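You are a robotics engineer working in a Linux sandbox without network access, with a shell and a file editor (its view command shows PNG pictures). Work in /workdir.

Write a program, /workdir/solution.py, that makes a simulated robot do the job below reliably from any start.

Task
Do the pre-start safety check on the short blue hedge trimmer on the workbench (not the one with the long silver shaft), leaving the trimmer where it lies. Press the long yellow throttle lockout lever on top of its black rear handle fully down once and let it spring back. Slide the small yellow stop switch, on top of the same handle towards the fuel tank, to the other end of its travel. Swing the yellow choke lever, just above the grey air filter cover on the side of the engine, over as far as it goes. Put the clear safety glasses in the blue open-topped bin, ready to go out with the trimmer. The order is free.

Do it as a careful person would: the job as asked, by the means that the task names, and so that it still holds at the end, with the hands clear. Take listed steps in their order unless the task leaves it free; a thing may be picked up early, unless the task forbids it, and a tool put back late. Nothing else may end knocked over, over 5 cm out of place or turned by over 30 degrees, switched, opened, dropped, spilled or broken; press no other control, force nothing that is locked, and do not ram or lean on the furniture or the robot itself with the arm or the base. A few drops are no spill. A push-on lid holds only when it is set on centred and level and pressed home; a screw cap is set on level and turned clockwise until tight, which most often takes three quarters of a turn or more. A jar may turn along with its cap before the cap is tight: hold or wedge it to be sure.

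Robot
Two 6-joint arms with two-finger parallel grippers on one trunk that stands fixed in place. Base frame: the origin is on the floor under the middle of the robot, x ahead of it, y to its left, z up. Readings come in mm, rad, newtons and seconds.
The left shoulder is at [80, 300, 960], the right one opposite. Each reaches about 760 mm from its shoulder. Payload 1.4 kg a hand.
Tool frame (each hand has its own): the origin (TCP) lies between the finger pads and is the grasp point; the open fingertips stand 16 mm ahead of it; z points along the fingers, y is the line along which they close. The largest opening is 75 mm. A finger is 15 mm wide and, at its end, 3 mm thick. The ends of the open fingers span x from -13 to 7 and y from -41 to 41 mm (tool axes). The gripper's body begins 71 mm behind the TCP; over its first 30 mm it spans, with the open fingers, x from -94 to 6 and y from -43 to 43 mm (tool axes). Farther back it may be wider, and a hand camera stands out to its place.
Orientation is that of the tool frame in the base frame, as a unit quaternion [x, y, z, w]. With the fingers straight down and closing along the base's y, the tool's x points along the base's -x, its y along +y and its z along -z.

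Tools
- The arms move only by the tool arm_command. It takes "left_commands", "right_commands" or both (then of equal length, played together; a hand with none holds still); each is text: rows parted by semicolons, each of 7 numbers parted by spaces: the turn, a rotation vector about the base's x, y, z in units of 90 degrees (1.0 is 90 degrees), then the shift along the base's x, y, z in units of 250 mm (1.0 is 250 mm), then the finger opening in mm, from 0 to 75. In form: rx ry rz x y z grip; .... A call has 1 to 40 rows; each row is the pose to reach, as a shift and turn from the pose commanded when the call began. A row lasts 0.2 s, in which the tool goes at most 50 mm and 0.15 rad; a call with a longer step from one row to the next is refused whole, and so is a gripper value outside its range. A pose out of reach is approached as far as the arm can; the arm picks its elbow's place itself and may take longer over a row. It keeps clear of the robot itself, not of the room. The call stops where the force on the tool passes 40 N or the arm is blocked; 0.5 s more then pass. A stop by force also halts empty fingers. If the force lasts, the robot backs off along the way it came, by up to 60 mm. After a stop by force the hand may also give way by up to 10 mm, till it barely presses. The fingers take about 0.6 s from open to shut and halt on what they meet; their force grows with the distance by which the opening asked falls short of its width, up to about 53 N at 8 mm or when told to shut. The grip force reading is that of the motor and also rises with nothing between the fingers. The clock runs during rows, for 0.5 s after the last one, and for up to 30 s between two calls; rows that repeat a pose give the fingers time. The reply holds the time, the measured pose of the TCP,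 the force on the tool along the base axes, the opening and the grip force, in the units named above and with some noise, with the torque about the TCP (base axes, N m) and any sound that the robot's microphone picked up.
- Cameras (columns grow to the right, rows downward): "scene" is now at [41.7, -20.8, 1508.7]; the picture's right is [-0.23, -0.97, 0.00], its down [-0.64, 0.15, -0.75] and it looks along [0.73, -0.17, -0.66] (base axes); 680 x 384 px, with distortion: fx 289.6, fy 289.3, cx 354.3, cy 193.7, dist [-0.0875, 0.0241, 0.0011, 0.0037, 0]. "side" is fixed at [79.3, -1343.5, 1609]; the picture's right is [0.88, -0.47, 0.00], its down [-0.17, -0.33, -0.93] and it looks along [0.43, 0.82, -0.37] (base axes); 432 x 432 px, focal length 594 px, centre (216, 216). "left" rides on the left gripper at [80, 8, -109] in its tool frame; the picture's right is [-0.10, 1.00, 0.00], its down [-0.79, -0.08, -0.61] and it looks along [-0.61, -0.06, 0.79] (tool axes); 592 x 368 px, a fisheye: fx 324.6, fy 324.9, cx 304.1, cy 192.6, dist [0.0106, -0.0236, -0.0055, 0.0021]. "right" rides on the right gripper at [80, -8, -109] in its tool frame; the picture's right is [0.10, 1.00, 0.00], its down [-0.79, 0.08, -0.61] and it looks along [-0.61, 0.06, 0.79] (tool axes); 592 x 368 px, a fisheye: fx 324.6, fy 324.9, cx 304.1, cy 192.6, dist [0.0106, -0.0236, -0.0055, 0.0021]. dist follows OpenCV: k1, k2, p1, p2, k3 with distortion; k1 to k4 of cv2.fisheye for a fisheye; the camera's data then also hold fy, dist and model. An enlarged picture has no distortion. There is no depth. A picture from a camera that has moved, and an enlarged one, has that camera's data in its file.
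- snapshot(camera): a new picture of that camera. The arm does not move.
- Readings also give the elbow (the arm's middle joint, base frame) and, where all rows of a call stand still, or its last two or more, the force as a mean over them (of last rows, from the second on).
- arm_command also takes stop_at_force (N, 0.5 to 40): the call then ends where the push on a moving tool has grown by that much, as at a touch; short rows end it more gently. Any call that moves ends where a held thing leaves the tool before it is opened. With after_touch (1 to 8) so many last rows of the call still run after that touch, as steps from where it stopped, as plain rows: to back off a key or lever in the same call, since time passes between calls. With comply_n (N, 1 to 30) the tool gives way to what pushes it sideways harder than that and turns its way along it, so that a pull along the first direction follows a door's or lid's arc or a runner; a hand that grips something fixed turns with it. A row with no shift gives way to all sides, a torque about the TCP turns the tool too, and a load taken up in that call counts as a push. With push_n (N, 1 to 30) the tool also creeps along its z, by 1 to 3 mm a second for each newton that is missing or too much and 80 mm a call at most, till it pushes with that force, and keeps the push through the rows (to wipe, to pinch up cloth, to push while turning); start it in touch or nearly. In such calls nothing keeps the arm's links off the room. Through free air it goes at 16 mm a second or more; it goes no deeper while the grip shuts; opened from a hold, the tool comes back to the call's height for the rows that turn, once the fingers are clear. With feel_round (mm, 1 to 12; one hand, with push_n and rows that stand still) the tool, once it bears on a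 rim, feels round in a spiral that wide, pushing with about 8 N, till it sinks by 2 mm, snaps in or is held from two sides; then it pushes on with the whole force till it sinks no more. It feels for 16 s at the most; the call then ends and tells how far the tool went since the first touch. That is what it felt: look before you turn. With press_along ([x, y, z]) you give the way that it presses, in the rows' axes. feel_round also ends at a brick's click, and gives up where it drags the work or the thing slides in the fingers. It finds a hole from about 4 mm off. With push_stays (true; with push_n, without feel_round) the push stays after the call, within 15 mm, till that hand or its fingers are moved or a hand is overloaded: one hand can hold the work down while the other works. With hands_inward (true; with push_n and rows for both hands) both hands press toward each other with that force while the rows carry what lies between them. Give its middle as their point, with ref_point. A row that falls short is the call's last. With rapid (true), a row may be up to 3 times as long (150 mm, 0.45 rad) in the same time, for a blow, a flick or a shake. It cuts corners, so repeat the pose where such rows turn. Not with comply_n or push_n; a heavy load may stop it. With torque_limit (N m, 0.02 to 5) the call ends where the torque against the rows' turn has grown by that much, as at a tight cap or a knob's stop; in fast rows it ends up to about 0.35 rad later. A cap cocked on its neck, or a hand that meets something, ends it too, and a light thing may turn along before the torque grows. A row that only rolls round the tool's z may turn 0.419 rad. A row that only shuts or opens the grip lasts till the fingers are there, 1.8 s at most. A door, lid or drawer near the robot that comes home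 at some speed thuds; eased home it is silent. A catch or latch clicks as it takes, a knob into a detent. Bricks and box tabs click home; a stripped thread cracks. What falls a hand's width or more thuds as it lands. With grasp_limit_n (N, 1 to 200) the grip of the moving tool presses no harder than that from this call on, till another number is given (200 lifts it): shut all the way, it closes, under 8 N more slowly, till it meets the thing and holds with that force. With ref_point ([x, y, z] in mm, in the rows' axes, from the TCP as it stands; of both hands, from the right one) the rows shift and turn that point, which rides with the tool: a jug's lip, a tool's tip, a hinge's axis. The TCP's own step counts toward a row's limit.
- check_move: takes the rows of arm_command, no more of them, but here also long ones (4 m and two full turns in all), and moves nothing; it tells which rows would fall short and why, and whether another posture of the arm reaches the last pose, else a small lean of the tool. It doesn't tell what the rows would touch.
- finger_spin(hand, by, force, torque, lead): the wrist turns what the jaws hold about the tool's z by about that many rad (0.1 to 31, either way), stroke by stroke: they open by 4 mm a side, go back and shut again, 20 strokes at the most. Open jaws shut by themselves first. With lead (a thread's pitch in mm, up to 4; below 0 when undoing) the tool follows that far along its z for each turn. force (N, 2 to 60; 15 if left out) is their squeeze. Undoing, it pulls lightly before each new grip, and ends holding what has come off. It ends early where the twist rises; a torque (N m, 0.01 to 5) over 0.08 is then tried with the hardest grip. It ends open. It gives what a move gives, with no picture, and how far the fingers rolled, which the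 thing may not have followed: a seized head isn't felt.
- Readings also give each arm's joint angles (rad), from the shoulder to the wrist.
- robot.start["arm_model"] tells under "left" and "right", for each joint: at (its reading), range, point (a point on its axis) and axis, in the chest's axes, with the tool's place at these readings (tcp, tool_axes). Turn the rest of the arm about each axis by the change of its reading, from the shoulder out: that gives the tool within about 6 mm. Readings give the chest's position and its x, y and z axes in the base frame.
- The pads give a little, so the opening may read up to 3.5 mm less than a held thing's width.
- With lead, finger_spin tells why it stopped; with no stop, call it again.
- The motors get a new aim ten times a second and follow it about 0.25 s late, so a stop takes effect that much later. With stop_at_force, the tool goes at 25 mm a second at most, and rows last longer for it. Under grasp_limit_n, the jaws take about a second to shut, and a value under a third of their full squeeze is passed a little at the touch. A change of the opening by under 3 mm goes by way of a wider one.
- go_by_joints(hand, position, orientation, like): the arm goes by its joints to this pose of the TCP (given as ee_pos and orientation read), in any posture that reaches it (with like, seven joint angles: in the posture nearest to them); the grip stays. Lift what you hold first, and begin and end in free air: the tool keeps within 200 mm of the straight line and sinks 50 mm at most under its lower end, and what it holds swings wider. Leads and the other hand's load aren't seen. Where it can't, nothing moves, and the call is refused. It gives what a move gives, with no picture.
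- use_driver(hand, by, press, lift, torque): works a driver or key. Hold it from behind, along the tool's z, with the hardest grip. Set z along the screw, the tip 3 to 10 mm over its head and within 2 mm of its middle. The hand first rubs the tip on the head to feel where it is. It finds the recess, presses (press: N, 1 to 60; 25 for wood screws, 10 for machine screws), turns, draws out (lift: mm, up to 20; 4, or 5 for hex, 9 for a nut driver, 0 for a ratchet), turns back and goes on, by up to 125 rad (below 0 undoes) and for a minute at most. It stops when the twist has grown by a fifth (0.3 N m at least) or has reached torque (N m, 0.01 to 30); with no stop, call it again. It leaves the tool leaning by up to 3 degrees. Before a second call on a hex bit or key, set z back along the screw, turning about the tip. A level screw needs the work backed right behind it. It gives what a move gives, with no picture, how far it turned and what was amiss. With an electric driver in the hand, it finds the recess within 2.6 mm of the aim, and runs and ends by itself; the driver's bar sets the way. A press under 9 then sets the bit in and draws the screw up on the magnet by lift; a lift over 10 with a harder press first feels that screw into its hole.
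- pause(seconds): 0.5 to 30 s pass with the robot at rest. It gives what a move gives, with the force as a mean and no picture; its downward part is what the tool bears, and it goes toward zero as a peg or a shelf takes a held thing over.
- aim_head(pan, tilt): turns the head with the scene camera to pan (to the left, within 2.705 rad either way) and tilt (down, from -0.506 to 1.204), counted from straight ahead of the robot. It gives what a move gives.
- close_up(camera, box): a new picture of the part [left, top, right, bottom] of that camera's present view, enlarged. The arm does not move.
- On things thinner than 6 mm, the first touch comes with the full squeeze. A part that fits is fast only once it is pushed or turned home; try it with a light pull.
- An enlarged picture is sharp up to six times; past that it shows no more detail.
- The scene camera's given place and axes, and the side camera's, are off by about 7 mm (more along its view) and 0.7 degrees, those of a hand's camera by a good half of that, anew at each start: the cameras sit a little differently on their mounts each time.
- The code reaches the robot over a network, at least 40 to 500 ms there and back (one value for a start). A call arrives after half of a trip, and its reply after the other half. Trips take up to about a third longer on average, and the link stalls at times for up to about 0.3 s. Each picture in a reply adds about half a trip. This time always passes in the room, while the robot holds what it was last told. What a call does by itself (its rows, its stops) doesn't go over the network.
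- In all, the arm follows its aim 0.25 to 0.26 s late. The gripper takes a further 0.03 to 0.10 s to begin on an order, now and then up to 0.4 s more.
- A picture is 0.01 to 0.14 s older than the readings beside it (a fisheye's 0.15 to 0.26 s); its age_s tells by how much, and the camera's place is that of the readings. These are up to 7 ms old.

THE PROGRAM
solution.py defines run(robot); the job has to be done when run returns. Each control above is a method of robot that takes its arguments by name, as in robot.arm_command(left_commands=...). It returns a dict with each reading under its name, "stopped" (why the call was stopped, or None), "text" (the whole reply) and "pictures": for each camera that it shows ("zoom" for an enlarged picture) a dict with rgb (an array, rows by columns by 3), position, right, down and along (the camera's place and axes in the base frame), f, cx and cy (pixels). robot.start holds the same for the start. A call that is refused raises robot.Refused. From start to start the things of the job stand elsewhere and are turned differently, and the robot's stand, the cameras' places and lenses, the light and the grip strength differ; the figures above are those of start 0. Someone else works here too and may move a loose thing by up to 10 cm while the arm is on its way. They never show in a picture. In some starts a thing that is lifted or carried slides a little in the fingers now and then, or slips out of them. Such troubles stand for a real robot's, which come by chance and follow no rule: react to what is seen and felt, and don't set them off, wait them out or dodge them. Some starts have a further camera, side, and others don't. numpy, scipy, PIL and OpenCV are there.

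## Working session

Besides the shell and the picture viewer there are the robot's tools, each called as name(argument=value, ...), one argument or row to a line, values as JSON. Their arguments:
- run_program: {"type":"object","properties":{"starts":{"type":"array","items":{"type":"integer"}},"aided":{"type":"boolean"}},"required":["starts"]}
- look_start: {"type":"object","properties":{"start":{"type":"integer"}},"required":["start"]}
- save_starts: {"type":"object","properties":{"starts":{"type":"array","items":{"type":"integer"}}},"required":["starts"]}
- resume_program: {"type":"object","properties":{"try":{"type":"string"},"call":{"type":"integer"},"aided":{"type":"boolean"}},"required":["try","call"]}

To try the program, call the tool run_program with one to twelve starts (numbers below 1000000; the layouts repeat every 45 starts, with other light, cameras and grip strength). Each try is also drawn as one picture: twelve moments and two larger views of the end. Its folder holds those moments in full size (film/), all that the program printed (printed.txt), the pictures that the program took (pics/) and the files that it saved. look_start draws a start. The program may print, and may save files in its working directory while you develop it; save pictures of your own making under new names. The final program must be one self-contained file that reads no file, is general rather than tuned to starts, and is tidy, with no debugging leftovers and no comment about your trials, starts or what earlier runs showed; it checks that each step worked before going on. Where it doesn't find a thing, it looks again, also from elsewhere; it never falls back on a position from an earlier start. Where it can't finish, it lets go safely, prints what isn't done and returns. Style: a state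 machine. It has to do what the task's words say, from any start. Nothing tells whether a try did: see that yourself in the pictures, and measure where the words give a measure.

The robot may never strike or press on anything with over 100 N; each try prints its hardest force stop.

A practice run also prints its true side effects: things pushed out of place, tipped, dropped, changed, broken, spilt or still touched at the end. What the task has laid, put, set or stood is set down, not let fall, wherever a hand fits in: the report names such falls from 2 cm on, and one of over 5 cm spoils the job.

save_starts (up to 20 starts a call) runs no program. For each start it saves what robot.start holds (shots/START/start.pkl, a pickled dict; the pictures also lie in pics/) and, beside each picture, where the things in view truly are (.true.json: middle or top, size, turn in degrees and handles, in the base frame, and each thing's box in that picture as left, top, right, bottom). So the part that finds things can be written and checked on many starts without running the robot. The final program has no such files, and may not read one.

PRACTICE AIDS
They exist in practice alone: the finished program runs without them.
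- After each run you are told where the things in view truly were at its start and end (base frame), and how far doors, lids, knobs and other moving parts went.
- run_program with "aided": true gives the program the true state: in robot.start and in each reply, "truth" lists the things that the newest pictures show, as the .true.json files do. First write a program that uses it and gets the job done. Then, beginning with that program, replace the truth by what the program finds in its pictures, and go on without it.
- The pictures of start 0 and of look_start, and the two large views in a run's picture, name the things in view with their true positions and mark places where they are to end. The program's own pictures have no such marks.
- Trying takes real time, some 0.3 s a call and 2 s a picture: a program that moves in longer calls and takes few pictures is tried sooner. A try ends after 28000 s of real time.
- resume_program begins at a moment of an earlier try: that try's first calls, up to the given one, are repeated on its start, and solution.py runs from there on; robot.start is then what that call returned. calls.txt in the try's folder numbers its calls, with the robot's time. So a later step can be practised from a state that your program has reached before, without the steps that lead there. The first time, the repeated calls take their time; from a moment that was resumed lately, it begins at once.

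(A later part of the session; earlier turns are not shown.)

View /workdir/dev/v.png

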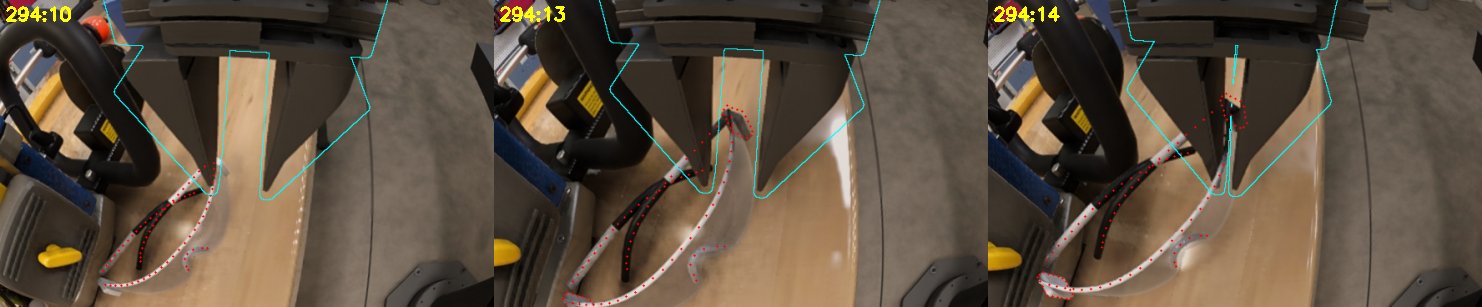

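```bash
cd /workdir/dev; wc -l src/*; cat build.sh; cat src/10_geom.py
```

```text
  261 src/10_geom.py
  134 src/15_fit.py
   95 src/20_trimmer.py
  136 src/25_things.py
  276 src/30_arm.py
  221 src/35_find.py
  203 src/38_plan.py
   38 src/39_controls.py
  469 src/50_job.py
   23 src/90_dev.py
 1856 total
#!/bin/bash
# usage: build.sh [experiment.py]  (keeps #DEV lines)   |   build.sh final
cd /workdir/dev
if [ "$1" = final ]; then cat src/*.py | grep -v '#DEV' > ../solution.py
else cat src/*.py $1 > ../solution.py; fi
cat src/*.py > sol.py
python3 -m py_compile ../solution.py
import collections
import functools
import itertools

import cv2
import numpy as np
from scipy.interpolate import CubicSpline
from scipy.spatial.transform import Rotation

UP = np.array([0.0, 0.0, 1.0])
BENCH_Z = 920.0


class Trouble(Exception):
    """A step could not be carried out."""


# ---------------------------------------------------------------- geometry

def vec(*values):
    return np.array(values, float)


def norm(v):
    return np.linalg.norm(v, axis=-1)


def unit(v):
    return v / np.maximum(norm(v), 1e-9)[..., None]


def rotation(rotvec):
    return cv2.Rodrigues(np.asarray(rotvec, float))[0]


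def rotvec_of(matrix):
    return Rotation.from_matrix(matrix).as_rotvec()


def turn(axis, degrees):
    """The matrix of a turn about an axis; a stack of them for an array of angles."""
    cross = np.cross(np.eye(3), np.eye(3)["xyz".index(axis)])
    angle = np.radians(degrees)[..., None, None]
    return np.eye(3) + np.sin(angle) * cross + (1 - np.cos(angle)) * (cross @ cross)


def apply(matrices, vectors):
    return np.einsum("...ij,...j->...i", matrices, vectors)


def orthonormal(matrix):
    u, _, vt = np.linalg.svd(np.asarray(matrix, float))
    return u @ vt


def bearing(v):
    return np.degrees(np.arctan2(v[..., 1], v[..., 0]))


def elevation(v):
    return np.degrees(np.arctan2(v[..., 2], norm(v[..., :2])))


def tool_axes(heading, dip, roll=0.0):
    """Fingers pointing along `heading`, `dip` below level; at roll 0 the camera hangs below."""
    return turn("z", heading) @ turn("y", 90 + dip) @ turn("z", roll)


class Pose:
    """A rigid placement, or a stack of them; calling it takes points from its frame to the outer one."""

    def __init__(self, axes, origin):
        self.R = np.asarray(axes, float)
        self.p = np.asarray(origin, float)

    def __call__(self, points):
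        points = np.asarray(points, float)
        return points @ self.R.swapaxes(-1, -2) + (self.p if points.ndim == 1 else self.p[..., None, :])

    def __matmul__(self, other):
        return Pose(self.R @ other.R, apply(self.R, other.p) + self.p)

    def __getitem__(self, index):
        return Pose(self.R[index], self.p[index])

    def local(self, points):
        return self.inverse()(points)

    def inverse(self):
        back = self.R.swapaxes(-1, -2)
        return Pose(back, -apply(back, self.p))

    def shifted(self, shift):
        return Pose(self.R, self.p + shift)

    def backed(self, distance):
        return self.shifted(-distance * self.R[..., 2])

    def turned(self, matrix, about):
        return Pose(matrix @ self.R, about + matrix @ (self.p - about))

    @property
    def yaw(self):
        return bearing(self.R[:, 0])


def box_corners(centre, half, tilt=0.0):
    signs = np.array(list(itertools.product((-1, 1), repeat=3)))
    return signs * half @ turn("x", tilt).T + centre


def box_distance(points, boxes):
    """Signed distance from each point to the nearest of the boxes [x0, x1, y0, y1, z0, z1]."""
    nearest, coordinates = np.inf, np.moveaxis(points, -1, 0)
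    for box in boxes:
        out = [np.maximum(low - c, c - high) for c, (low, high) in zip(coordinates, box.reshape(3, 2))]
        apart = np.sqrt(sum(np.maximum(o, 0) ** 2 for o in out))
        nearest = np.minimum(nearest, apart + np.minimum(np.maximum.reduce(out), 0))
    return nearest


def behind_boxes(eye, points, boxes):
    """Which of the points the boxes hide from the eye."""
    ray = (points - eye)[..., None, :] + 1e-9
    a, b = ((boxes[:, end::2] - eye[..., None, :]) / ray for end in (0, 1))
    enter, leave = np.minimum(a, b).max(-1), np.maximum(a, b).min(-1)
    return ((enter < leave) & (enter > 0) & (enter < 1)).any(-1)


# ---------------------------------------------------------------- pictures

class View:
    """A picture together with the camera that took it."""

    def __init__(self, picture):
        self.rgb = np.asarray(picture["rgb"], np.float32)
        self.size = np.array(self.rgb.shape[1::-1])
        self.eye = np.array(picture["position"], float)
        self.axes = orthonormal([picture["right"], picture["down"], picture["along"]])
        self.focal = vec(picture["f"], picture.get("fy", picture["f"]))
        self.centre = vec(picture["cx"], picture["cy"])
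        self.fisheye = picture.get("model") == "fisheye"
        self.dist = np.array(picture.get("dist", np.zeros(5)), float)
        self.blind = np.zeros(self.rgb.shape[:2], np.uint8)

    def yellow_edges(self):
        return edge_rating((self.rgb[..., :2].min(-1) - self.rgb[..., 2]) / 12, yellowness(self.rgb))

    def blue_edges(self):
        return edge_rating((self.rgb[..., 2] - self.rgb[..., 0]) / 12, blueness(self.rgb))

    def bin_edges(self):
        return edge_rating((self.rgb[..., 2] - self.rgb[..., 0]) / 12, 2 * coolness(self.rgb))

    def white_edges(self):
        level = 5 * np.log(self.rgb.min(-1) + 10)
        return edge_rating(level, level / 2)

    def project(self, points):
        x, y, z = np.moveaxis((np.asarray(points, float) - self.eye) @ self.axes.T, -1, 0)
        if self.fisheye:
            r = np.hypot(x, y) + 1e-9
            angle = np.arctan2(r, z)
            scale = angle * np.polyval([*self.dist[3::-1], 1], np.minimum(angle, 1.3) ** 2) / r
            u, v = x * scale, y * scale
        else:
            k1, k2, p1, p2, k3 = self.dist
            x, y = (np.clip(c / np.maximum(z, 1e-3), -3, 3) for c in (x, y))
            r2 = x * x + y * y
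            radial = np.polyval([k3, k2, k1, 1], np.minimum(r2, 3))
            u = x * radial + 2 * p1 * x * y + p2 * (r2 + 2 * x * x)
            v = y * radial + p1 * (r2 + 2 * y * y) + 2 * p2 * x * y
        return np.stack([u, v], -1) * self.focal + self.centre

    def rays(self, pixels):
        flat = ((np.asarray(pixels, float) - self.centre) / self.focal).reshape(-1, 1, 2)
        undistort = cv2.fisheye.undistortPoints if self.fisheye else cv2.undistortPoints
        flat = undistort(flat, np.eye(3), self.dist).reshape(-1, 2)
        return unit(np.c_[flat, np.ones(len(flat))] @ self.axes)

    def on_level(self, pixels, z):
        """Where the rays through the pixels meet the level plane at height z."""
        rays = self.rays(pixels)
        return self.eye + rays * ((z - self.eye[2]) / np.minimum(rays[:, 2], -1e-3))[:, None]

    def facing(self, point):
        """The camera's axes, turned to look at the point."""
        along = unit(point - self.eye)
        right = unit(np.cross(self.axes[1], along))
        return np.array([right, np.cross(along, right), along])

    def pixels_per_mm(self, points):
        offset = np.asarray(points, float) - self.eye
        return self.focal[0] / (norm(offset) if self.fisheye else np.abs(offset @ self.axes[2]))

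    def box_round(self, point, width):
        """A part of the picture, about `width` mm wide, round the point."""
        half = self.size * min(0.49, width * self.pixels_per_mm(point) / self.size[0] / 2)
        middle = np.clip(self.project(point), half, self.size - half)
        return np.r_[middle - half, middle + half].astype(int).tolist()

    def silhouette(self, corners, radius):
        """A mask of the convex body that has these corners and is rounded by the radius."""
        mask, hull = np.zeros_like(self.blind), cv2.convexHull((16 * self.project(corners)).astype(np.int32))
        cv2.fillConvexPoly(mask, hull, 1, shift=4)
        return cv2.polylines(mask, [hull], True, 1, max(1, int(2 * radius * self.pixels_per_mm(corners[0]))), shift=4)

    def shows(self, pixels, margin=2):
        inside = ((pixels >= margin) & (pixels <= self.size - 1 - margin)).all(-1)
        return inside & (sample(self.blind, pixels, cv2.INTER_NEAREST) == 0)


def sample(image, pixels, how=cv2.INTER_LINEAR):
    """The image's values at an array of pixel positions; zero outside it."""
    shape, count = pixels.shape[:-1], pixels[..., 0].size
    grid = np.zeros(((count // 1000 + 1) * 1000, 2), np.float32)
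    grid[:count] = pixels.reshape(-1, 2)
    values = cv2.remap(image, grid.reshape(-1, 1000, 2), None, how)
    return values.reshape(-1, *image.shape[2:])[:count].reshape(shape + image.shape[2:])


def ramp(values, low, high):
    return np.clip((values - low) / (high - low), 0, 1).astype(np.float32)


def blur(image, sigma):
    return cv2.GaussianBlur(image, (0, 0), sigma)


def yellowness(rgb):
    r, g, b = np.moveaxis(rgb, -1, 0)
    return ramp((np.minimum(r, g) - b) / (g + 12), 0.42, 0.6) * ramp(g / (r + 5), 0.5, 0.6)


def blueness(rgb):
    r, _, b = np.moveaxis(rgb, -1, 0)
    return ramp((b - r) / (b + 15), 0.12, 0.3)


def coolness(rgb):
    """One for blue and zero for wood; a blue wall that mirrors the wood lies between."""
    r, _, b = np.moveaxis(rgb, -1, 0)
    return (blueness(rgb) + ramp((b - r) / (b + 15), -0.45, -0.1)) / 2


def darkness(rgb):
    value = rgb.max(-1)
    return ramp(value / np.percentile(value, 80), 0.4, 0.22)


def peak_of(scores):
    """The (column, row) of the highest score, to a fraction of a cell, or None at the border."""
    row, col = np.unravel_index(scores.argmax(), scores.shape)
    if not (0 < row < scores.shape[0] - 1 and 0 < col < scores.shape[1] - 1):
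        return None
    lines = scores[row, col - 1:col + 2], scores[row - 1:row + 2, col]
    return vec(col, row) + [0.5 * (a - c) / min(a - 2 * b + c, -1e-9) for a, b, c in lines]
```

```bash
cd /workdir/dev; cat src/30_arm.py
```

```text
# ---------------------------------------------------------------- arms
#
# A posture is six joint angles in degrees: swing, shoulder, elbow, wrist pitch, wrist yaw, roll.

LIMITS = vec([-145, 145], [-60, 115], [22, 172], [-85, 85], [-85, 85], [-115, 115])
SHOULDER, UPPER_ARM, FOREARM, WRIST_LINK = vec(20, 0, 0), vec(0, 0, 264), vec(-60, 0, 245), vec(0, 0, 74)
WRIST = vec(-44, 0, -166.3)    # where the last two joints meet, in the tool frame
TIP = vec(6, 0, 16)            # the lower corner of the shut fingertips, in the tool frame
PAD = vec(-5, 0, -6)           # between the middles of the pads
HAND_CAMERA = vec(80, 0, -109)
PLAY = vec(0.13, 0.4, 0.32, 0.32, 0.24, 0.2)    # how far each joint trails its aim through friction
FOLDED, TUCKED, RAISED = (-17, 83, 79, 0, 0), (-38, 142, 0, 0, 0), (-17, 83, -5, 0, 0)


def at_tip(axes, tip):
    return Pose(axes, tip - axes @ TIP)


def hand_spheres(gap):
    """The hand as spheres [x, y, z, radius] in the tool frame."""
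    finger = [(13, [1], 3), (0, [3, -9], 3), (-15, [1, -12, -24], 5),
              (-35, [-4, -25, -45], 10), (-58, [-8, -35, -60, -80], 15)]
    spheres = [[x, side * (gap / 2 + half), z, half]
               for z, xs, half in finger for x in xs for side in (-1, 1)]
    spheres += [[x, y, -86, 20] for x in (-78, -44, -10) for y in (-32, 0, 32)]
    spheres += [[-44, 0, z, 36] for z in (-120, -145, -166)]
    spheres += [[80, 0, -112, 26], [45, 0, -118, 14], [15, 0, -118, 14]]
    return np.array(spheres, float)


def outside_fingers(points, gap):
    """How far points in the tool frame lie outside the wedge that two fingers and their gap make up."""
    x, y, back = points[..., 0], np.abs(points[..., 1]), TIP[2] - points[..., 2]
    edge = np.interp(back, [0, 16, 31, 51, 74], [-5, -13, -29, -55, -95])
    return np.max([-back, x - 7, (edge - x) / 1.25, y - gap / 2 - 2.5 - back / 4], 0)


def between(a, b, share):
    return Pose(rotation(rotvec_of(b.R @ a.R.T) * share) @ a.R, a.p + (b.p - a.p) * share)


def rows_needed(a, b, step, twist=0.115):
    return max(norm(b.p - a.p) / step, norm(rotvec_of(b.R @ a.R.T)) / min(twist, step / 150))


def rows_through(start, goals, *limits):
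    """Poses on the straight way through the goals, no farther apart than the limits allow."""
    poses = []
    for a, b in zip([start, *goals], goals):
        count = max(1, int(np.ceil(rows_needed(a, b, *limits))))
        poses += [between(a, b, (i + 1) / count) for i in range(count)]
    return poses


class Arm:
    """One arm with its gripper and camera; poses are given as the readings give them."""

    def __init__(self, robot, side):
        self.robot, self.side = robot, side
        outward = 1 if side == "left" else -1
        self.base = robot.start["chest position"] + vec(60, 300 * outward, 0)
        self.rests = [(70 * outward, *FOLDED), (-30 * outward, *TUCKED), (105 * outward, *FOLDED)]
        self.camera_shift = self.view = None
        self.lead = np.zeros(6)
        self.read(robot.start)
        self.grip = float(np.clip(self.gap, 0, 75))
        self.aim, self.trail = self.pose, []    # the pose as commanded, and earlier ones to go back by
        self.first_view = self.pose, View(robot.start["pictures"][side])
        mask_hand(self.first_view[1], self.pose, 20)

    def forward(self, q):
        """The tool's pose in this posture, and the places of the elbow and the two wrist joints."""
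        q = np.moveaxis(q, -1, 0)
        plane = turn("z", q[0])
        pitches = plane @ turn("y", np.cumsum(q[1:4], 0))
        links = [axes @ link for axes, link in zip(pitches, (UPPER_ARM, FOREARM, WRIST_LINK))]
        joints = self.base + plane @ SHOULDER + np.cumsum(links, 0)
        axes = pitches[-1] @ turn("x", q[4]) @ turn("z", q[5])
        return Pose(axes, joints[-1] - axes @ WRIST), joints

    def posture_at(self, pose):
        """The posture that puts the tool there, whatever the joints' limits; NaN if much too far."""
        wrist = pose(WRIST) - self.base
        back = turn("z", -bearing(wrist))
        axes = back @ pose.R
        pitch = (bearing(axes[..., ::-2, 2]) + 60) % 360 - 60
        yaw, roll = -np.degrees(np.arcsin(np.clip(axes[..., 1, 2], -1, 1))), bearing(axes[..., 1, 1::-1])
        end = apply(back, wrist) - SHOULDER - turn("y", pitch) @ WRIST_LINK
        a, b, c = norm(UPPER_ARM), norm(FOREARM), norm(end)
        cosine = (c * c - a * a - b * b) / (2 * a * b)
        bend = np.arccos(np.where(cosine < 1.1, np.clip(cosine, -1, 1), np.nan))
        shoulder = bearing(end[..., ::-2]) - np.degrees(np.arctan2(b * np.sin(bend), a + b * np.cos(bend)))
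        elbow = np.degrees(bend) - bearing(FOREARM[::-2])
        return np.stack([bearing(wrist), shoulder, elbow, pitch - shoulder - elbow, yaw, roll], -1)

    def ease(self, pose):
        """How many degrees the tightest joint has to spare there; below zero if out of reach."""
        q = self.posture_at(pose)
        return np.nan_to_num(np.minimum(q - LIMITS[:, 0], LIMITS[:, 1] - q).min(-1), nan=-90)

    def raised(self, pose, height):
        """The pose after the shoulder alone has lifted the fingertips by about `height` mm."""
        angle = np.degrees(height / norm((pose(TIP) - self.base)[..., :2]))
        return self.forward(self.posture_at(pose) - angle[..., None] * np.eye(6)[1])[0]

    def pointing_at(self, point):
        """The pose that brings the fingertips nearest to the point by the wrist alone."""
        q, wrist = self.posture_at(self.pose), np.eye(6)[3:5]
        slope = np.stack([self.forward(q + e)[0](TIP) - self.pose(TIP) for e in wrist], 1)
        return self.forward(q + np.linalg.lstsq(slope, point - self.pose(TIP), rcond=None)[0] @ wrist)[0]

    def spheres(self, pose, gap):
        """The hand and forearm as centres in the base frame and radii."""
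        hand = hand_spheres(gap)
        elbow, end, wrist = self.forward(self.posture_at(pose))[1]
        forearm = np.stack([*np.linspace(wrist, end, 3), *np.linspace(end, elbow, 6)[1:]], -2)
        return np.concatenate([pose(hand[:, :3]), forearm], -2), np.r_[hand[:, 3], np.full(8, 38)]

    def can_see(self, points):
        """Which points in the tool frame the hand's camera shows, past the nearly shut fingers."""
        pose, view = self.first_view
        return view.shows(view.project(pose(points)))

    def read(self, reply):
        own = {key[len(self.side) + 1:]: value for key, value in reply.items()
               if key.startswith(self.side + "_")}
        self.pose = Pose(Rotation.from_quat(own["orientation"]).as_matrix(), own["ee_pos"])
        self.force = np.array(own["wrist_force"], float)  #DEV
        self.gap = own["finger_gap"]

    def lead_on(self, poses):
        """The poses with each joint led a little in the way that it turns, to make up for friction."""
        aims, first, q = [], self.lead, self.posture_at(self.pose)
        for pose in poses:
            q, before = self.posture_at(pose), q
            if np.isfinite(q - before).all():
                play = PLAY + vec(0, 0.6, 0, 0, 0, 0) * max(0, np.sin(np.radians(q[1])))
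                self.lead = np.clip(self.lead + 3 * (q - before), -play, play)
                pose = self.forward(q + self.lead - first)[0]
            aims.append(pose)
        return aims

    def play(self, poses, grip=None, **options):
        """Runs the poses as rows."""
        self.grip = self.grip if grip is None else grip
        origin, poses = self.pose, rows_through(self.pose, self.lead_on(poses), 49, 0.145)
        for first in range(0, len(poses), 40):
            part = poses[first:first + 40]
            rows = [np.r_[rotvec_of(pose.R @ origin.R.T) / (np.pi / 2), (pose.p - origin.p) / 250,
                          self.grip] for pose in part]
            text = "; ".join(" ".join(f"{value:.5f}" for value in row) for row in rows)
            reply = self.robot.arm_command(**{self.side + "_commands": text}, **options)
            self.read(reply)
            self.reply = reply  #DEV
            if "out of reach" in reply["text"] or reply["stopped"]: note("  !!", reply["stopped"], [l for l in reply["text"].split("\n") if "out of reach" in l])  #DEV
            if "sound" in reply["text"].lower(): note("  ~~", [l for l in reply["text"].split("\n") if "sound" in l.lower()])  #DEV
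            c = getattr(self, "cmd", origin); self.cmd = self.pose if reply["stopped"] else Pose(part[-1].R @ origin.R.T @ c.R, c.p + part[-1].p - origin.p)  #DEV
            with open("cmd.txt", "a") as f: print(self.side, *self.cmd.p, *rotvec_of(self.cmd.R), *self.pose.p, *rotvec_of(self.pose.R), *self.lead, *self.base, *reply[self.side + "_joint angles"], bool(reply["stopped"]), file=f)  #DEV
            if reply["stopped"]:
                self.aim = self.pose
                raise Trouble(f"the {self.side} arm was stopped: {reply['stopped']}")
            self.aim = Pose(part[-1].R @ origin.R.T @ self.aim.R, self.aim.p + part[-1].p - origin.p)
            origin = part[-1]

    def move(self, *goals, step=35, hold=0, **options):
        """Straight through the goals, at most `step` mm a row."""
        if not all(np.isfinite(goal.p).all() for goal in goals):
            raise Trouble(f"the place is out of the {self.side} arm's reach")
        self.play(rows_through(self.pose, goals + goals[-1:] * hold, step), **options)

    def set_fingers(self, grip, force=200):
        self.move(self.pose, grip=grip, hold=3, grasp_limit_n=force)

    def mark(self):
        """Notes this pose as a step on the way out of a tight place."""
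        if not self.trail:
            self.aim = self.pose
        self.trail.append(self.aim)

    def steer(self, *goals, step=12):
        """As move, after a mark: any push that has built up since then is taken off on the way."""
        self.pose = self.aim
        self.move(*goals, step=step)

    def retrace(self):
        """Goes back through the noted poses."""
        if self.trail:
            way, self.trail = self.trail[::-1], []
            self.steer(*way)

    def path(self, *postures):
        """The tool's poses on the way through the postures, evenly by the joints."""
        q = [self.posture_at(self.pose)]
        for goal in np.array(postures, float):
            coarse = self.forward(np.linspace(q[-1], goal, 9))[0]
            count = 8 * max(rows_needed(coarse[i], coarse[i + 1], 38) for i in range(8))
            q += list(np.linspace(q[-1], goal, int(np.ceil(count - 1e-3)) + 1)[1:])
        return self.forward(np.array(q[1:] or q))[0]

    def mask(self, view):
        """Marks blind what the hand and the forearm may hide in another camera's picture."""
        centres, radii = self.spheres(self.pose, self.gap)
        for pixel, size in zip(view.project(centres), (radii + 22) * view.pixels_per_mm(centres)):
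            cv2.circle(view.blind, pixel.astype(int).tolist(), int(size), 1, -1)

    def look(self):
        self.view = self.view_from(self.robot.snapshot(camera=self.side), self.side)
        return self.view

    def zoom(self, point, width):
        """An enlarged part of the last view, about `width` mm wide, round the point."""
        return self.view_from(self.robot.close_up(camera=self.side, box=self.view.box_round(point, width)), "zoom")

    def view_from(self, reply, name):
        """A picture from the hand's camera, with the part that the hand covers marked blind."""
        LAST["truth"] = reply.get("truth", [])  #DEV
        view = View(reply["pictures"][name])
        view.eye = view.eye + self.pose.R @ self.camera_shift
        mask_hand(view, self.pose, self.gap)
        return view


def mask_hand(view, tool, gap):
    finger = vec([7, 0, 16], [-5, 0, 16], [7, 3, 16], [7, 11, -15], [7, 0, -50], [7, 30, -50],
                 [-75, 0, -50], [-75, 30, -50])
    parts = [(finger + [0, gap / 2, 0]) * [1, side, 1] for side in (-1, 1)]
    parts.append(box_corners([-44, 0, -80], [50, 24 + gap / 2, 10]))
    for corners in parts:
        hull = cv2.convexHull(view.project(tool(corners)).round().astype(np.int32))
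        cv2.fillConvexPoly(view.blind, hull, 1)
        cv2.polylines(view.blind, [hull], True, 1, 8)


def camera_shift(view, tool, gap):
    """How far the hand's camera sits off its given place, judged by the two open fingertips."""
    shade, rows, sides = np.log(view.rgb[..., 1] + 10), [], []
    size = int(9 * view.pixels_per_mm(tool.p))
    for side in (-1, 1):
        underside = (vec([6, 0, 16], [6, 2, 16], [7, 10, -20], [7, 0, -20]) + [0, gap / 2, 0]) * [1, side, 1]
        corners = view.project(tool(underside))
        apex = corners[:2].mean(0)
        pattern = np.full((2 * size + 1, 2 * size + 1), 255, np.uint8)
        cv2.fillConvexPoly(pattern, (16 * (corners - apex + size)).astype(np.int32), 0, cv2.LINE_AA, 4)
        around = span(2.2 * size, 1)
        patch = cv2.getRectSubPix(shade, (len(around), len(around)), apex.tolist())
        scores = cv2.matchTemplate(patch, pattern.astype(np.float32), cv2.TM_CCOEFF_NORMED)
        peak = peak_of(scores)
        if peak is None or scores.max() < 0.6:
            return None
        ray = view.rays(apex + peak - (len(scores) - 1) / 2)[0] @ tool.R
        rows.append(np.eye(3) - np.outer(ray, ray))
        sides.append(rows[-1] @ (underside[:2].mean(0) - tool.local(view.eye)))
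    return np.linalg.lstsq(np.vstack(rows), np.concatenate(sides), rcond=None)[0]


class Head:
    def __init__(self, robot):
        self.robot = robot
        self.view = View(robot.start["pictures"]["scene"])

    def face(self, point):
        """Turns to the point and returns the whole view."""
        direction = unit(point - self.view.eye)
        self.robot.aim_head(pan=float(np.radians(bearing(direction))), tilt=min(1.2, float(np.arcsin(-direction[2]))))
        self.view = View(self.robot.snapshot(camera="scene")["pictures"]["scene"])
        return self.view

    def zoom(self, point, width):
        """An enlarged picture, about `width` mm wide, round the point."""
        if not self.view.shows(self.view.project(point), self.view.size[1] / 4):
            self.face(point)
        reply = self.robot.close_up(camera="scene", box=self.view.box_round(point, width))
        LAST["truth"] = reply.get("truth", [])  #DEV
        return View(reply["pictures"]["zoom"])
```

```bash
cd /workdir/dev; cat src/38_plan.py
```

```text
# ---------------------------------------------------------------- planning the glasses' way
#
# A "room" is a list of (pose, boxes) to keep clear of. A "load" is the glasses' pose in the tool frame.

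GROUND = vec([-2000, 2000, -2000, 2000, -500, 0])
BENCH = Pose(np.eye(3), BENCH_Z * UP), GROUND
EMPTY_GAP = 1.2
STAND_OFF = 70                  # how far back the hand first looks at the glasses
LIFTS = (12, 30, 55, 90, 130)   # the heights at which the way into the bin is checked for room
HOVERS = (195, 145, 95, 45)     # and those at which the hand stops on it to look
SLANTS = np.vstack([grid_of((0, -10, 10, -20, 20, -30, 30, -38, 38), [0]),    # how far the fingers may lean and twist
                    grid_of((0, -15, 15), (-25, 25))])                        # off the lens that they are to grip
GRIPS = {    # for each of the RESTS: where along the lens to grip, how far down the fingers, and how wide they open
    0: ((0, 16, 30, 41, 48), -6, 26), 180: ((28, 36, 44), -6, 26), 90: ((44, 50), 8, 64), -90: ((28, 36, 44), -4, 64)}


def clearance(room, centres, radii):
    gaps = [(box_distance(place.local(centres), boxes) - radii).min(-1) for place, boxes in room]
    return np.nan_to_num(np.min(gaps, 0), nan=-100)


def shortfall(value, needed, liked):
    """A cost that is mild below what is liked and steep below what is needed."""
    return 0.6 * np.maximum(liked - value, 0) + 20 * np.maximum(needed - value, 0)


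@functools.cache
def grips(rest):
    """Ways to grip the glasses from above: across the upper edge of a standing lens, or by both edges of a lying one.

    Returns the hand's poses in their frame, each at all SLANTS, and their costs: the fingers should have room, and
    should not tip the glasses far back as they shut, which would prise the temples open on the bench."""
    places, depth, gap = GRIPS[rest]
    x, flip, dip = grid_of(np.unique(np.outer(places, [-1, 1])), (0, 180), range(30, 109, 6)).T[..., None]
    brow, standing = BROW[np.abs(BROW[:, 0] - x).argmin(1), None], rest % 180 == 0
    edge = brow[..., :3] + UP * ((lens_foot(x) - brow[..., 2]) * abs(rest) / 180)[..., None]
    level = turn("z", standing * bearing(brow[..., 3:])) @ turn("x", -rest) @ turn("z", flip)
    axes = level @ turn("z", SLANTS[:, 1]) @ turn("x", SLANTS[:, 0]) @ turn("y", 90 + dip)
    hands = Pose(axes, edge + 10 * axes[:, :1, :, 2] - axes @ vec((depth - 9) / 3, 0, depth + 10))
    between = hands.local(np.vstack([BROW[:, :3], LENS_FOOT] if standing else [BROW[:, :3], LENS_FOOT, BEHIND_LENS]))
    room = np.maximum(outside_fingers(between, gap), gap / 2 - np.abs(between[..., 1])).min(-1) - 2
    if standing:
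        room = np.minimum(room, outside_fingers(hands.local(BEHIND_LENS), gap).min(-1) - 3)
    tipped = -elevation((hands @ hands[:, :1].inverse()).R[..., 1]) * (rest == 0)
    return hands, 3 * shortfall(room, 3, 9) + 0.015 * norm(SLANTS) ** 2 + 0.05 * np.abs(x) + 4 * np.maximum(tipped - 20, 0)


def held_off(hands, distance, up=UP):
    """The poses drawn back along the fingers and somewhat upwards, within the plane between them."""
    return hands.shifted(distance * apply(hands.R, unit(unit(up @ hands.R * [1, 0, 1]) - 1.5 * UP)))


def bench_edge(view, trimmer):
    """A frame on the bench's front edge, with x inwards: the innermost long line at which the light drops."""
    offset, yaw = grid_of(range(-420, -110, 4), span(20, 1)).T
    frames = Pose(turn("z", trimmer.yaw + yaw), trimmer(np.outer(offset, [1, 0, 0])))
    inner, outer = (view.project(frames(grid_of([x], range(-700, 300, 16), [0]))) for x in (6, -6))
    shade = np.log(view.rgb[..., 0] + 10)
    drop = (np.clip(sample(shade, inner) - sample(shade, outer), -0.3, 0.3) * view.shows(outer)).mean(1)
    note("edge", offset[np.flatnonzero(drop >= 0.85 * drop.max())[-1]], drop.max().round(2))  #DEV
    return frames[np.flatnonzero(drop >= 0.85 * drop.max())[-1]]


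def free_spots(edge, room, glasses):
    """Other poses for the glasses on the bench, safely away from its edge and clear of the things on it."""
    inwards, along, yaw = grid_of(range(50, 230, 15), span(420, 30), range(0, 360, 15)).T
    middle, turns = glasses(GLASSES_MIDDLE) * [1, 1, 0] + BENCH_Z * UP, turn("z", yaw)
    places = edge(np.c_[inwards, edge.local(middle)[1] + along, 0 * along])
    spots = Pose(turns @ glasses.R, places + turns @ (glasses.p - middle))
    points = spots(GLASSES[::2])
    return spots[(edge.local(points)[..., 0].min(1) > 10) & (clearance(room[1:], points, 0) > 30)]


class Transfer:
    """A plan to take the glasses to the bin, with the first of the arms.

    `grip` is the hand's pose in the glasses' frame and `release` that in the bin's frame. If no grip at their
    present place suits the bin, `stage` is the hand's pose for setting them down at a handier one; that may
    fall to either arm. Poses of the hand like those that were `tried` before are avoided."""

    def __init__(self, arms, room, glasses, bin_pose, spots, tried):
        self.arm, self.room, self.bin_pose, self.tried = arms[0], room, bin_pose, tried
        self.rng = np.random.default_rng(len(tried))
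        self.rest = min(RESTS, key=lambda rest: norm(turn("x", rest)[2] - glasses.R[2]))
        self.gap, self.stage = GRIPS[self.rest][2], None
        self.starts = self.hands_in_bin()
        hands, picking = grips(self.rest)[0], np.array([self.grip_costs(arm, glasses) for arm in arms])
        mover, (cost, chosen, self.release) = 0, self.best_release(picking[0].min(1))
        note("direct", round(min(cost, 1e4)), len(spots.p))  #DEV
        spots = spots[norm(spots.p - self.arm.base) < 640]
        if cost > 65 and len(spots.p):
            spots = spots[self.rng.permutation(len(spots.p))[:300]]
            setting = np.array([[self.grip_costs(arm, spot, 5) for spot in spots] for arm in arms])
            moving = picking.min(2)[:, None] + setting.min(3)    # by arm, spot and grip
            regripping = moving.min((0, 2))[:, None] + setting[0].min(2)
            staged, second, release = self.best_release(regripping.min(0))
            note("staged", round(min(staged, 1e4)), describe(self.arm, room, None, bin_pose, hands[second, 0], hands[second, 0].inverse(), release) if release else "")  #DEV
            if staged < cost - 5:
                cost, spot = staged, regripping[:, second].argmin()
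                mover, chosen = np.unravel_index(moving[:, spot].argmin(), moving[:, spot].shape)
                self.arm, self.stage = arms[mover], spots[spot] @ hands[chosen, setting[mover, spot, chosen].argmin()]
                note("stage", self.arm.side, spots[spot](GLASSES_MIDDLE).round(), round(spots[spot].yaw), self.arm.posture_at(self.stage).round())  #DEV
        if cost > 600:
            raise Trouble("there is no way to take the glasses to the bin")
        self.grip, self.load = hands[chosen, picking[mover, chosen].argmin()], hands[chosen, 0].inverse()
        self.release_cost = cost - picking[mover, chosen].min()
        note("plan", self.rest, round(cost), round(picking[mover, chosen].min()), describe(self.arm, room, glasses, bin_pose, self.grip, self.load, self.release or self.grip))  #DEV

    def grip_costs(self, arm, glasses, slants=None):
        """How tight it is to come to each of the grips and to lift the glasses, and how poorly they are seen."""
        hands, costs = (table[:, :slants] for table in grips(self.rest))
        costs = np.where((costs < 50) & (arm.ease(glasses @ hands) > 0), costs, np.inf)
        near = np.isfinite(costs)
        if not near.any():
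            return costs
        poses = glasses @ hands[near]
        way = [held_off(poses, distance) for distance in (0, 30, STAND_OFF)] + [arm.raised(poses, h) for h in (25, 55)]
        gap = np.min([clearance(self.room, *arm.spheres(pose, self.gap)) for pose in way], 0)
        eyes, lines = way[1](HAND_CAMERA), glasses(GLASSES_LINES)
        seen = arm.can_see(way[1].local(lines))
        for place, boxes in self.room:
            seen &= ~behind_boxes(place.local(eyes)[:, None], place.local(lines), boxes)
        costs[near] += (shortfall(gap, 5, 12) + shortfall(np.min([arm.ease(pose) for pose in way], 0), 3, 9)
                        + shortfall(arm.posture_at(poses)[:, 2], 38, 56) + shortfall(30 * seen.mean(1), 15, 27)
                        + shortfall(eyes[:, 2] - BENCH_Z, 40, 90)
                        + sum(40 * (norm(poses(HAND_CAMERA) - pose(HAND_CAMERA)) < 45) for pose in self.tried))
        return costs

    def hand_cost(self, hands):
        """How tight it is for the arm to come down to these poses in the bin; only at the end may it come close.

        The fingers should be side by side there, or the glasses would stay lying on the lower one."""
        arm, poses = self.arm, self.bin_pose @ hands
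        gaps = [clearance(self.room, *arm.spheres(arm.raised(poses, h), self.gap)) for h in (0, *LIFTS)]
        return (shortfall(gaps[0], 1, 3) + shortfall(np.min(gaps[1:], 0), 8, 16) + shortfall(arm.ease(poses), 5, 8)
                + shortfall(-np.abs(elevation(poses.R[..., 1])), -24, -10))

    def load_cost(self, hands, load):
        """Rates hands at these poses in the bin: the glasses should keep clear of the walls and lie as flat as can be.
        The more they stand on end, the longer before that pose they must touch the floor, so that they do not fall."""
        points = hands(load(GLASSES))
        low = points[..., 2].min(-1) - BIN_FLOOR
        propped = np.maximum(hands(load(GLASSES_MIDDLE))[..., 2] - GLASSES_MIDDLE[2] - BIN_FLOOR - low, 0)
        late = low + np.interp(propped, [8, 30], [-2, 12])
        fall = np.maximum(propped + np.maximum(low, 0) - 10, 0) * ramp(low, -12, 3)
        inside = (vec(70, 110) - np.abs(points[..., :2]).max(-2)).min(-1)
        return (0.6 * propped + 3 * fall + shortfall(late, -2, 0) + np.maximum(late, 0) + shortfall(inside, 5, 12)
                + 0.5 * shortfall(elevation(hands.R @ load.R @ turn("x", self.rest)[2]), 5, 40))

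    def hands_in_bin(self, count=80000):
        """A random choice of the poses that the hand can take in or just over the bin, and their costs."""
        arm, bin_pose = self.arm, self.bin_pose
        axes = turn("z", bearing(bin_pose.p - arm.base) - bin_pose.yaw)
        for axis, low, high in (("y", 90, 195), ("x", -55, 55), ("z", -110, 110)):
            axes = axes @ turn(axis, self.rng.uniform(low, high, count))
        hands = at_tip(axes, self.rng.uniform([-62, -110, 12], [62, 105, 135], (count, 3)))
        hands = hands[(arm.ease(bin_pose @ hands) > 4) & (np.abs(elevation(hands.R[..., 1])) < 26)][:9000]
        hands = hands[clearance(self.room, *arm.spheres(bin_pose @ hands, self.gap)) > 1][:2500]
        return hands, self.hand_cost(hands)

    def improved(self, hand, load, freedom=1.0):
        """Nudges the hand's pose in the bin towards the gentlest release; returns its cost and the pose."""
        for size in np.geomspace(freedom, 0.1, 12):
            noise = np.vstack([np.zeros(6), self.rng.normal(size=(120, 6)) * size])
            tries = at_tip(Rotation.from_rotvec(0.15 * noise[:, :3]).as_matrix() @ hand.R, hand(TIP) + 12 * noise[:, 3:])
            lifted = [self.arm.raised(self.bin_pose @ tries, height)(load(GLASSES)) for height in LIFTS]
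            walls = np.min([clearance([(self.bin_pose, BIN_WALLS)], points, 2) for points in lifted], 0)
            costs = self.hand_cost(tries) + self.load_cost(tries, load) + shortfall(walls, 4, 14)
            hand = tries[costs.argmin()]
        return costs.min(), hand

    def best_release(self, grip_costs):
        """Chooses a grip together with a release; returns their cost, the grip's number and the release."""
        (hands, tightness), loads = self.starts, grips(self.rest)[0][:, 0].inverse()
        rough = {grip: tightness + self.load_cost(hands, loads[grip]) for grip in np.flatnonzero(grip_costs < 200)}
        plans = [(np.inf, 0, None)]
        for grip in sorted(rough, key=lambda grip: grip_costs[grip] + rough[grip].min())[:10] if len(tightness) else ():
            cost, release = self.improved(hands[rough[grip].argmin()], loads[grip])
            plans.append((grip_costs[grip] + cost, grip, release))
        return min(plans, key=lambda plan: plan[0])

    def adapt(self, room, bin_pose, freedom):
        """Adapts the release to where the bin has been seen and to how the glasses sit in the fingers."""
        self.room, self.bin_pose = room, bin_pose
        cost, self.release = self.improved(self.release, self.load, freedom)
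        note("replan", round(cost), describe(self.arm, room, None, bin_pose, self.load.inverse(), self.load, self.release))  #DEV
        if cost > 500:
            raise Trouble("the glasses cannot be set down gently in the bin")

    def renew(self, room, bin_pose):
        """Finds a release for the present grip after the bin has been moved."""
        self.room, self.bin_pose = room, bin_pose
        hands, tightness = self.hands_in_bin()
        starts = [self.release, *hands[np.argsort(tightness + self.load_cost(hands, self.load))[:3]]]
        cost, self.release = min((self.improved(hand, self.load) for hand in starts), key=lambda plan: plan[0])
        note("renew", round(cost), round(self.release_cost), describe(self.arm, room, None, bin_pose, self.load.inverse(), self.load, self.release))  #DEV
        if cost > max(self.release_cost + 15, 45):
            raise Trouble("the grip does not suit the bin at its new place")

    def over_bin(self, height):
        return self.arm.raised(self.bin_pose @ self.release, height)
```

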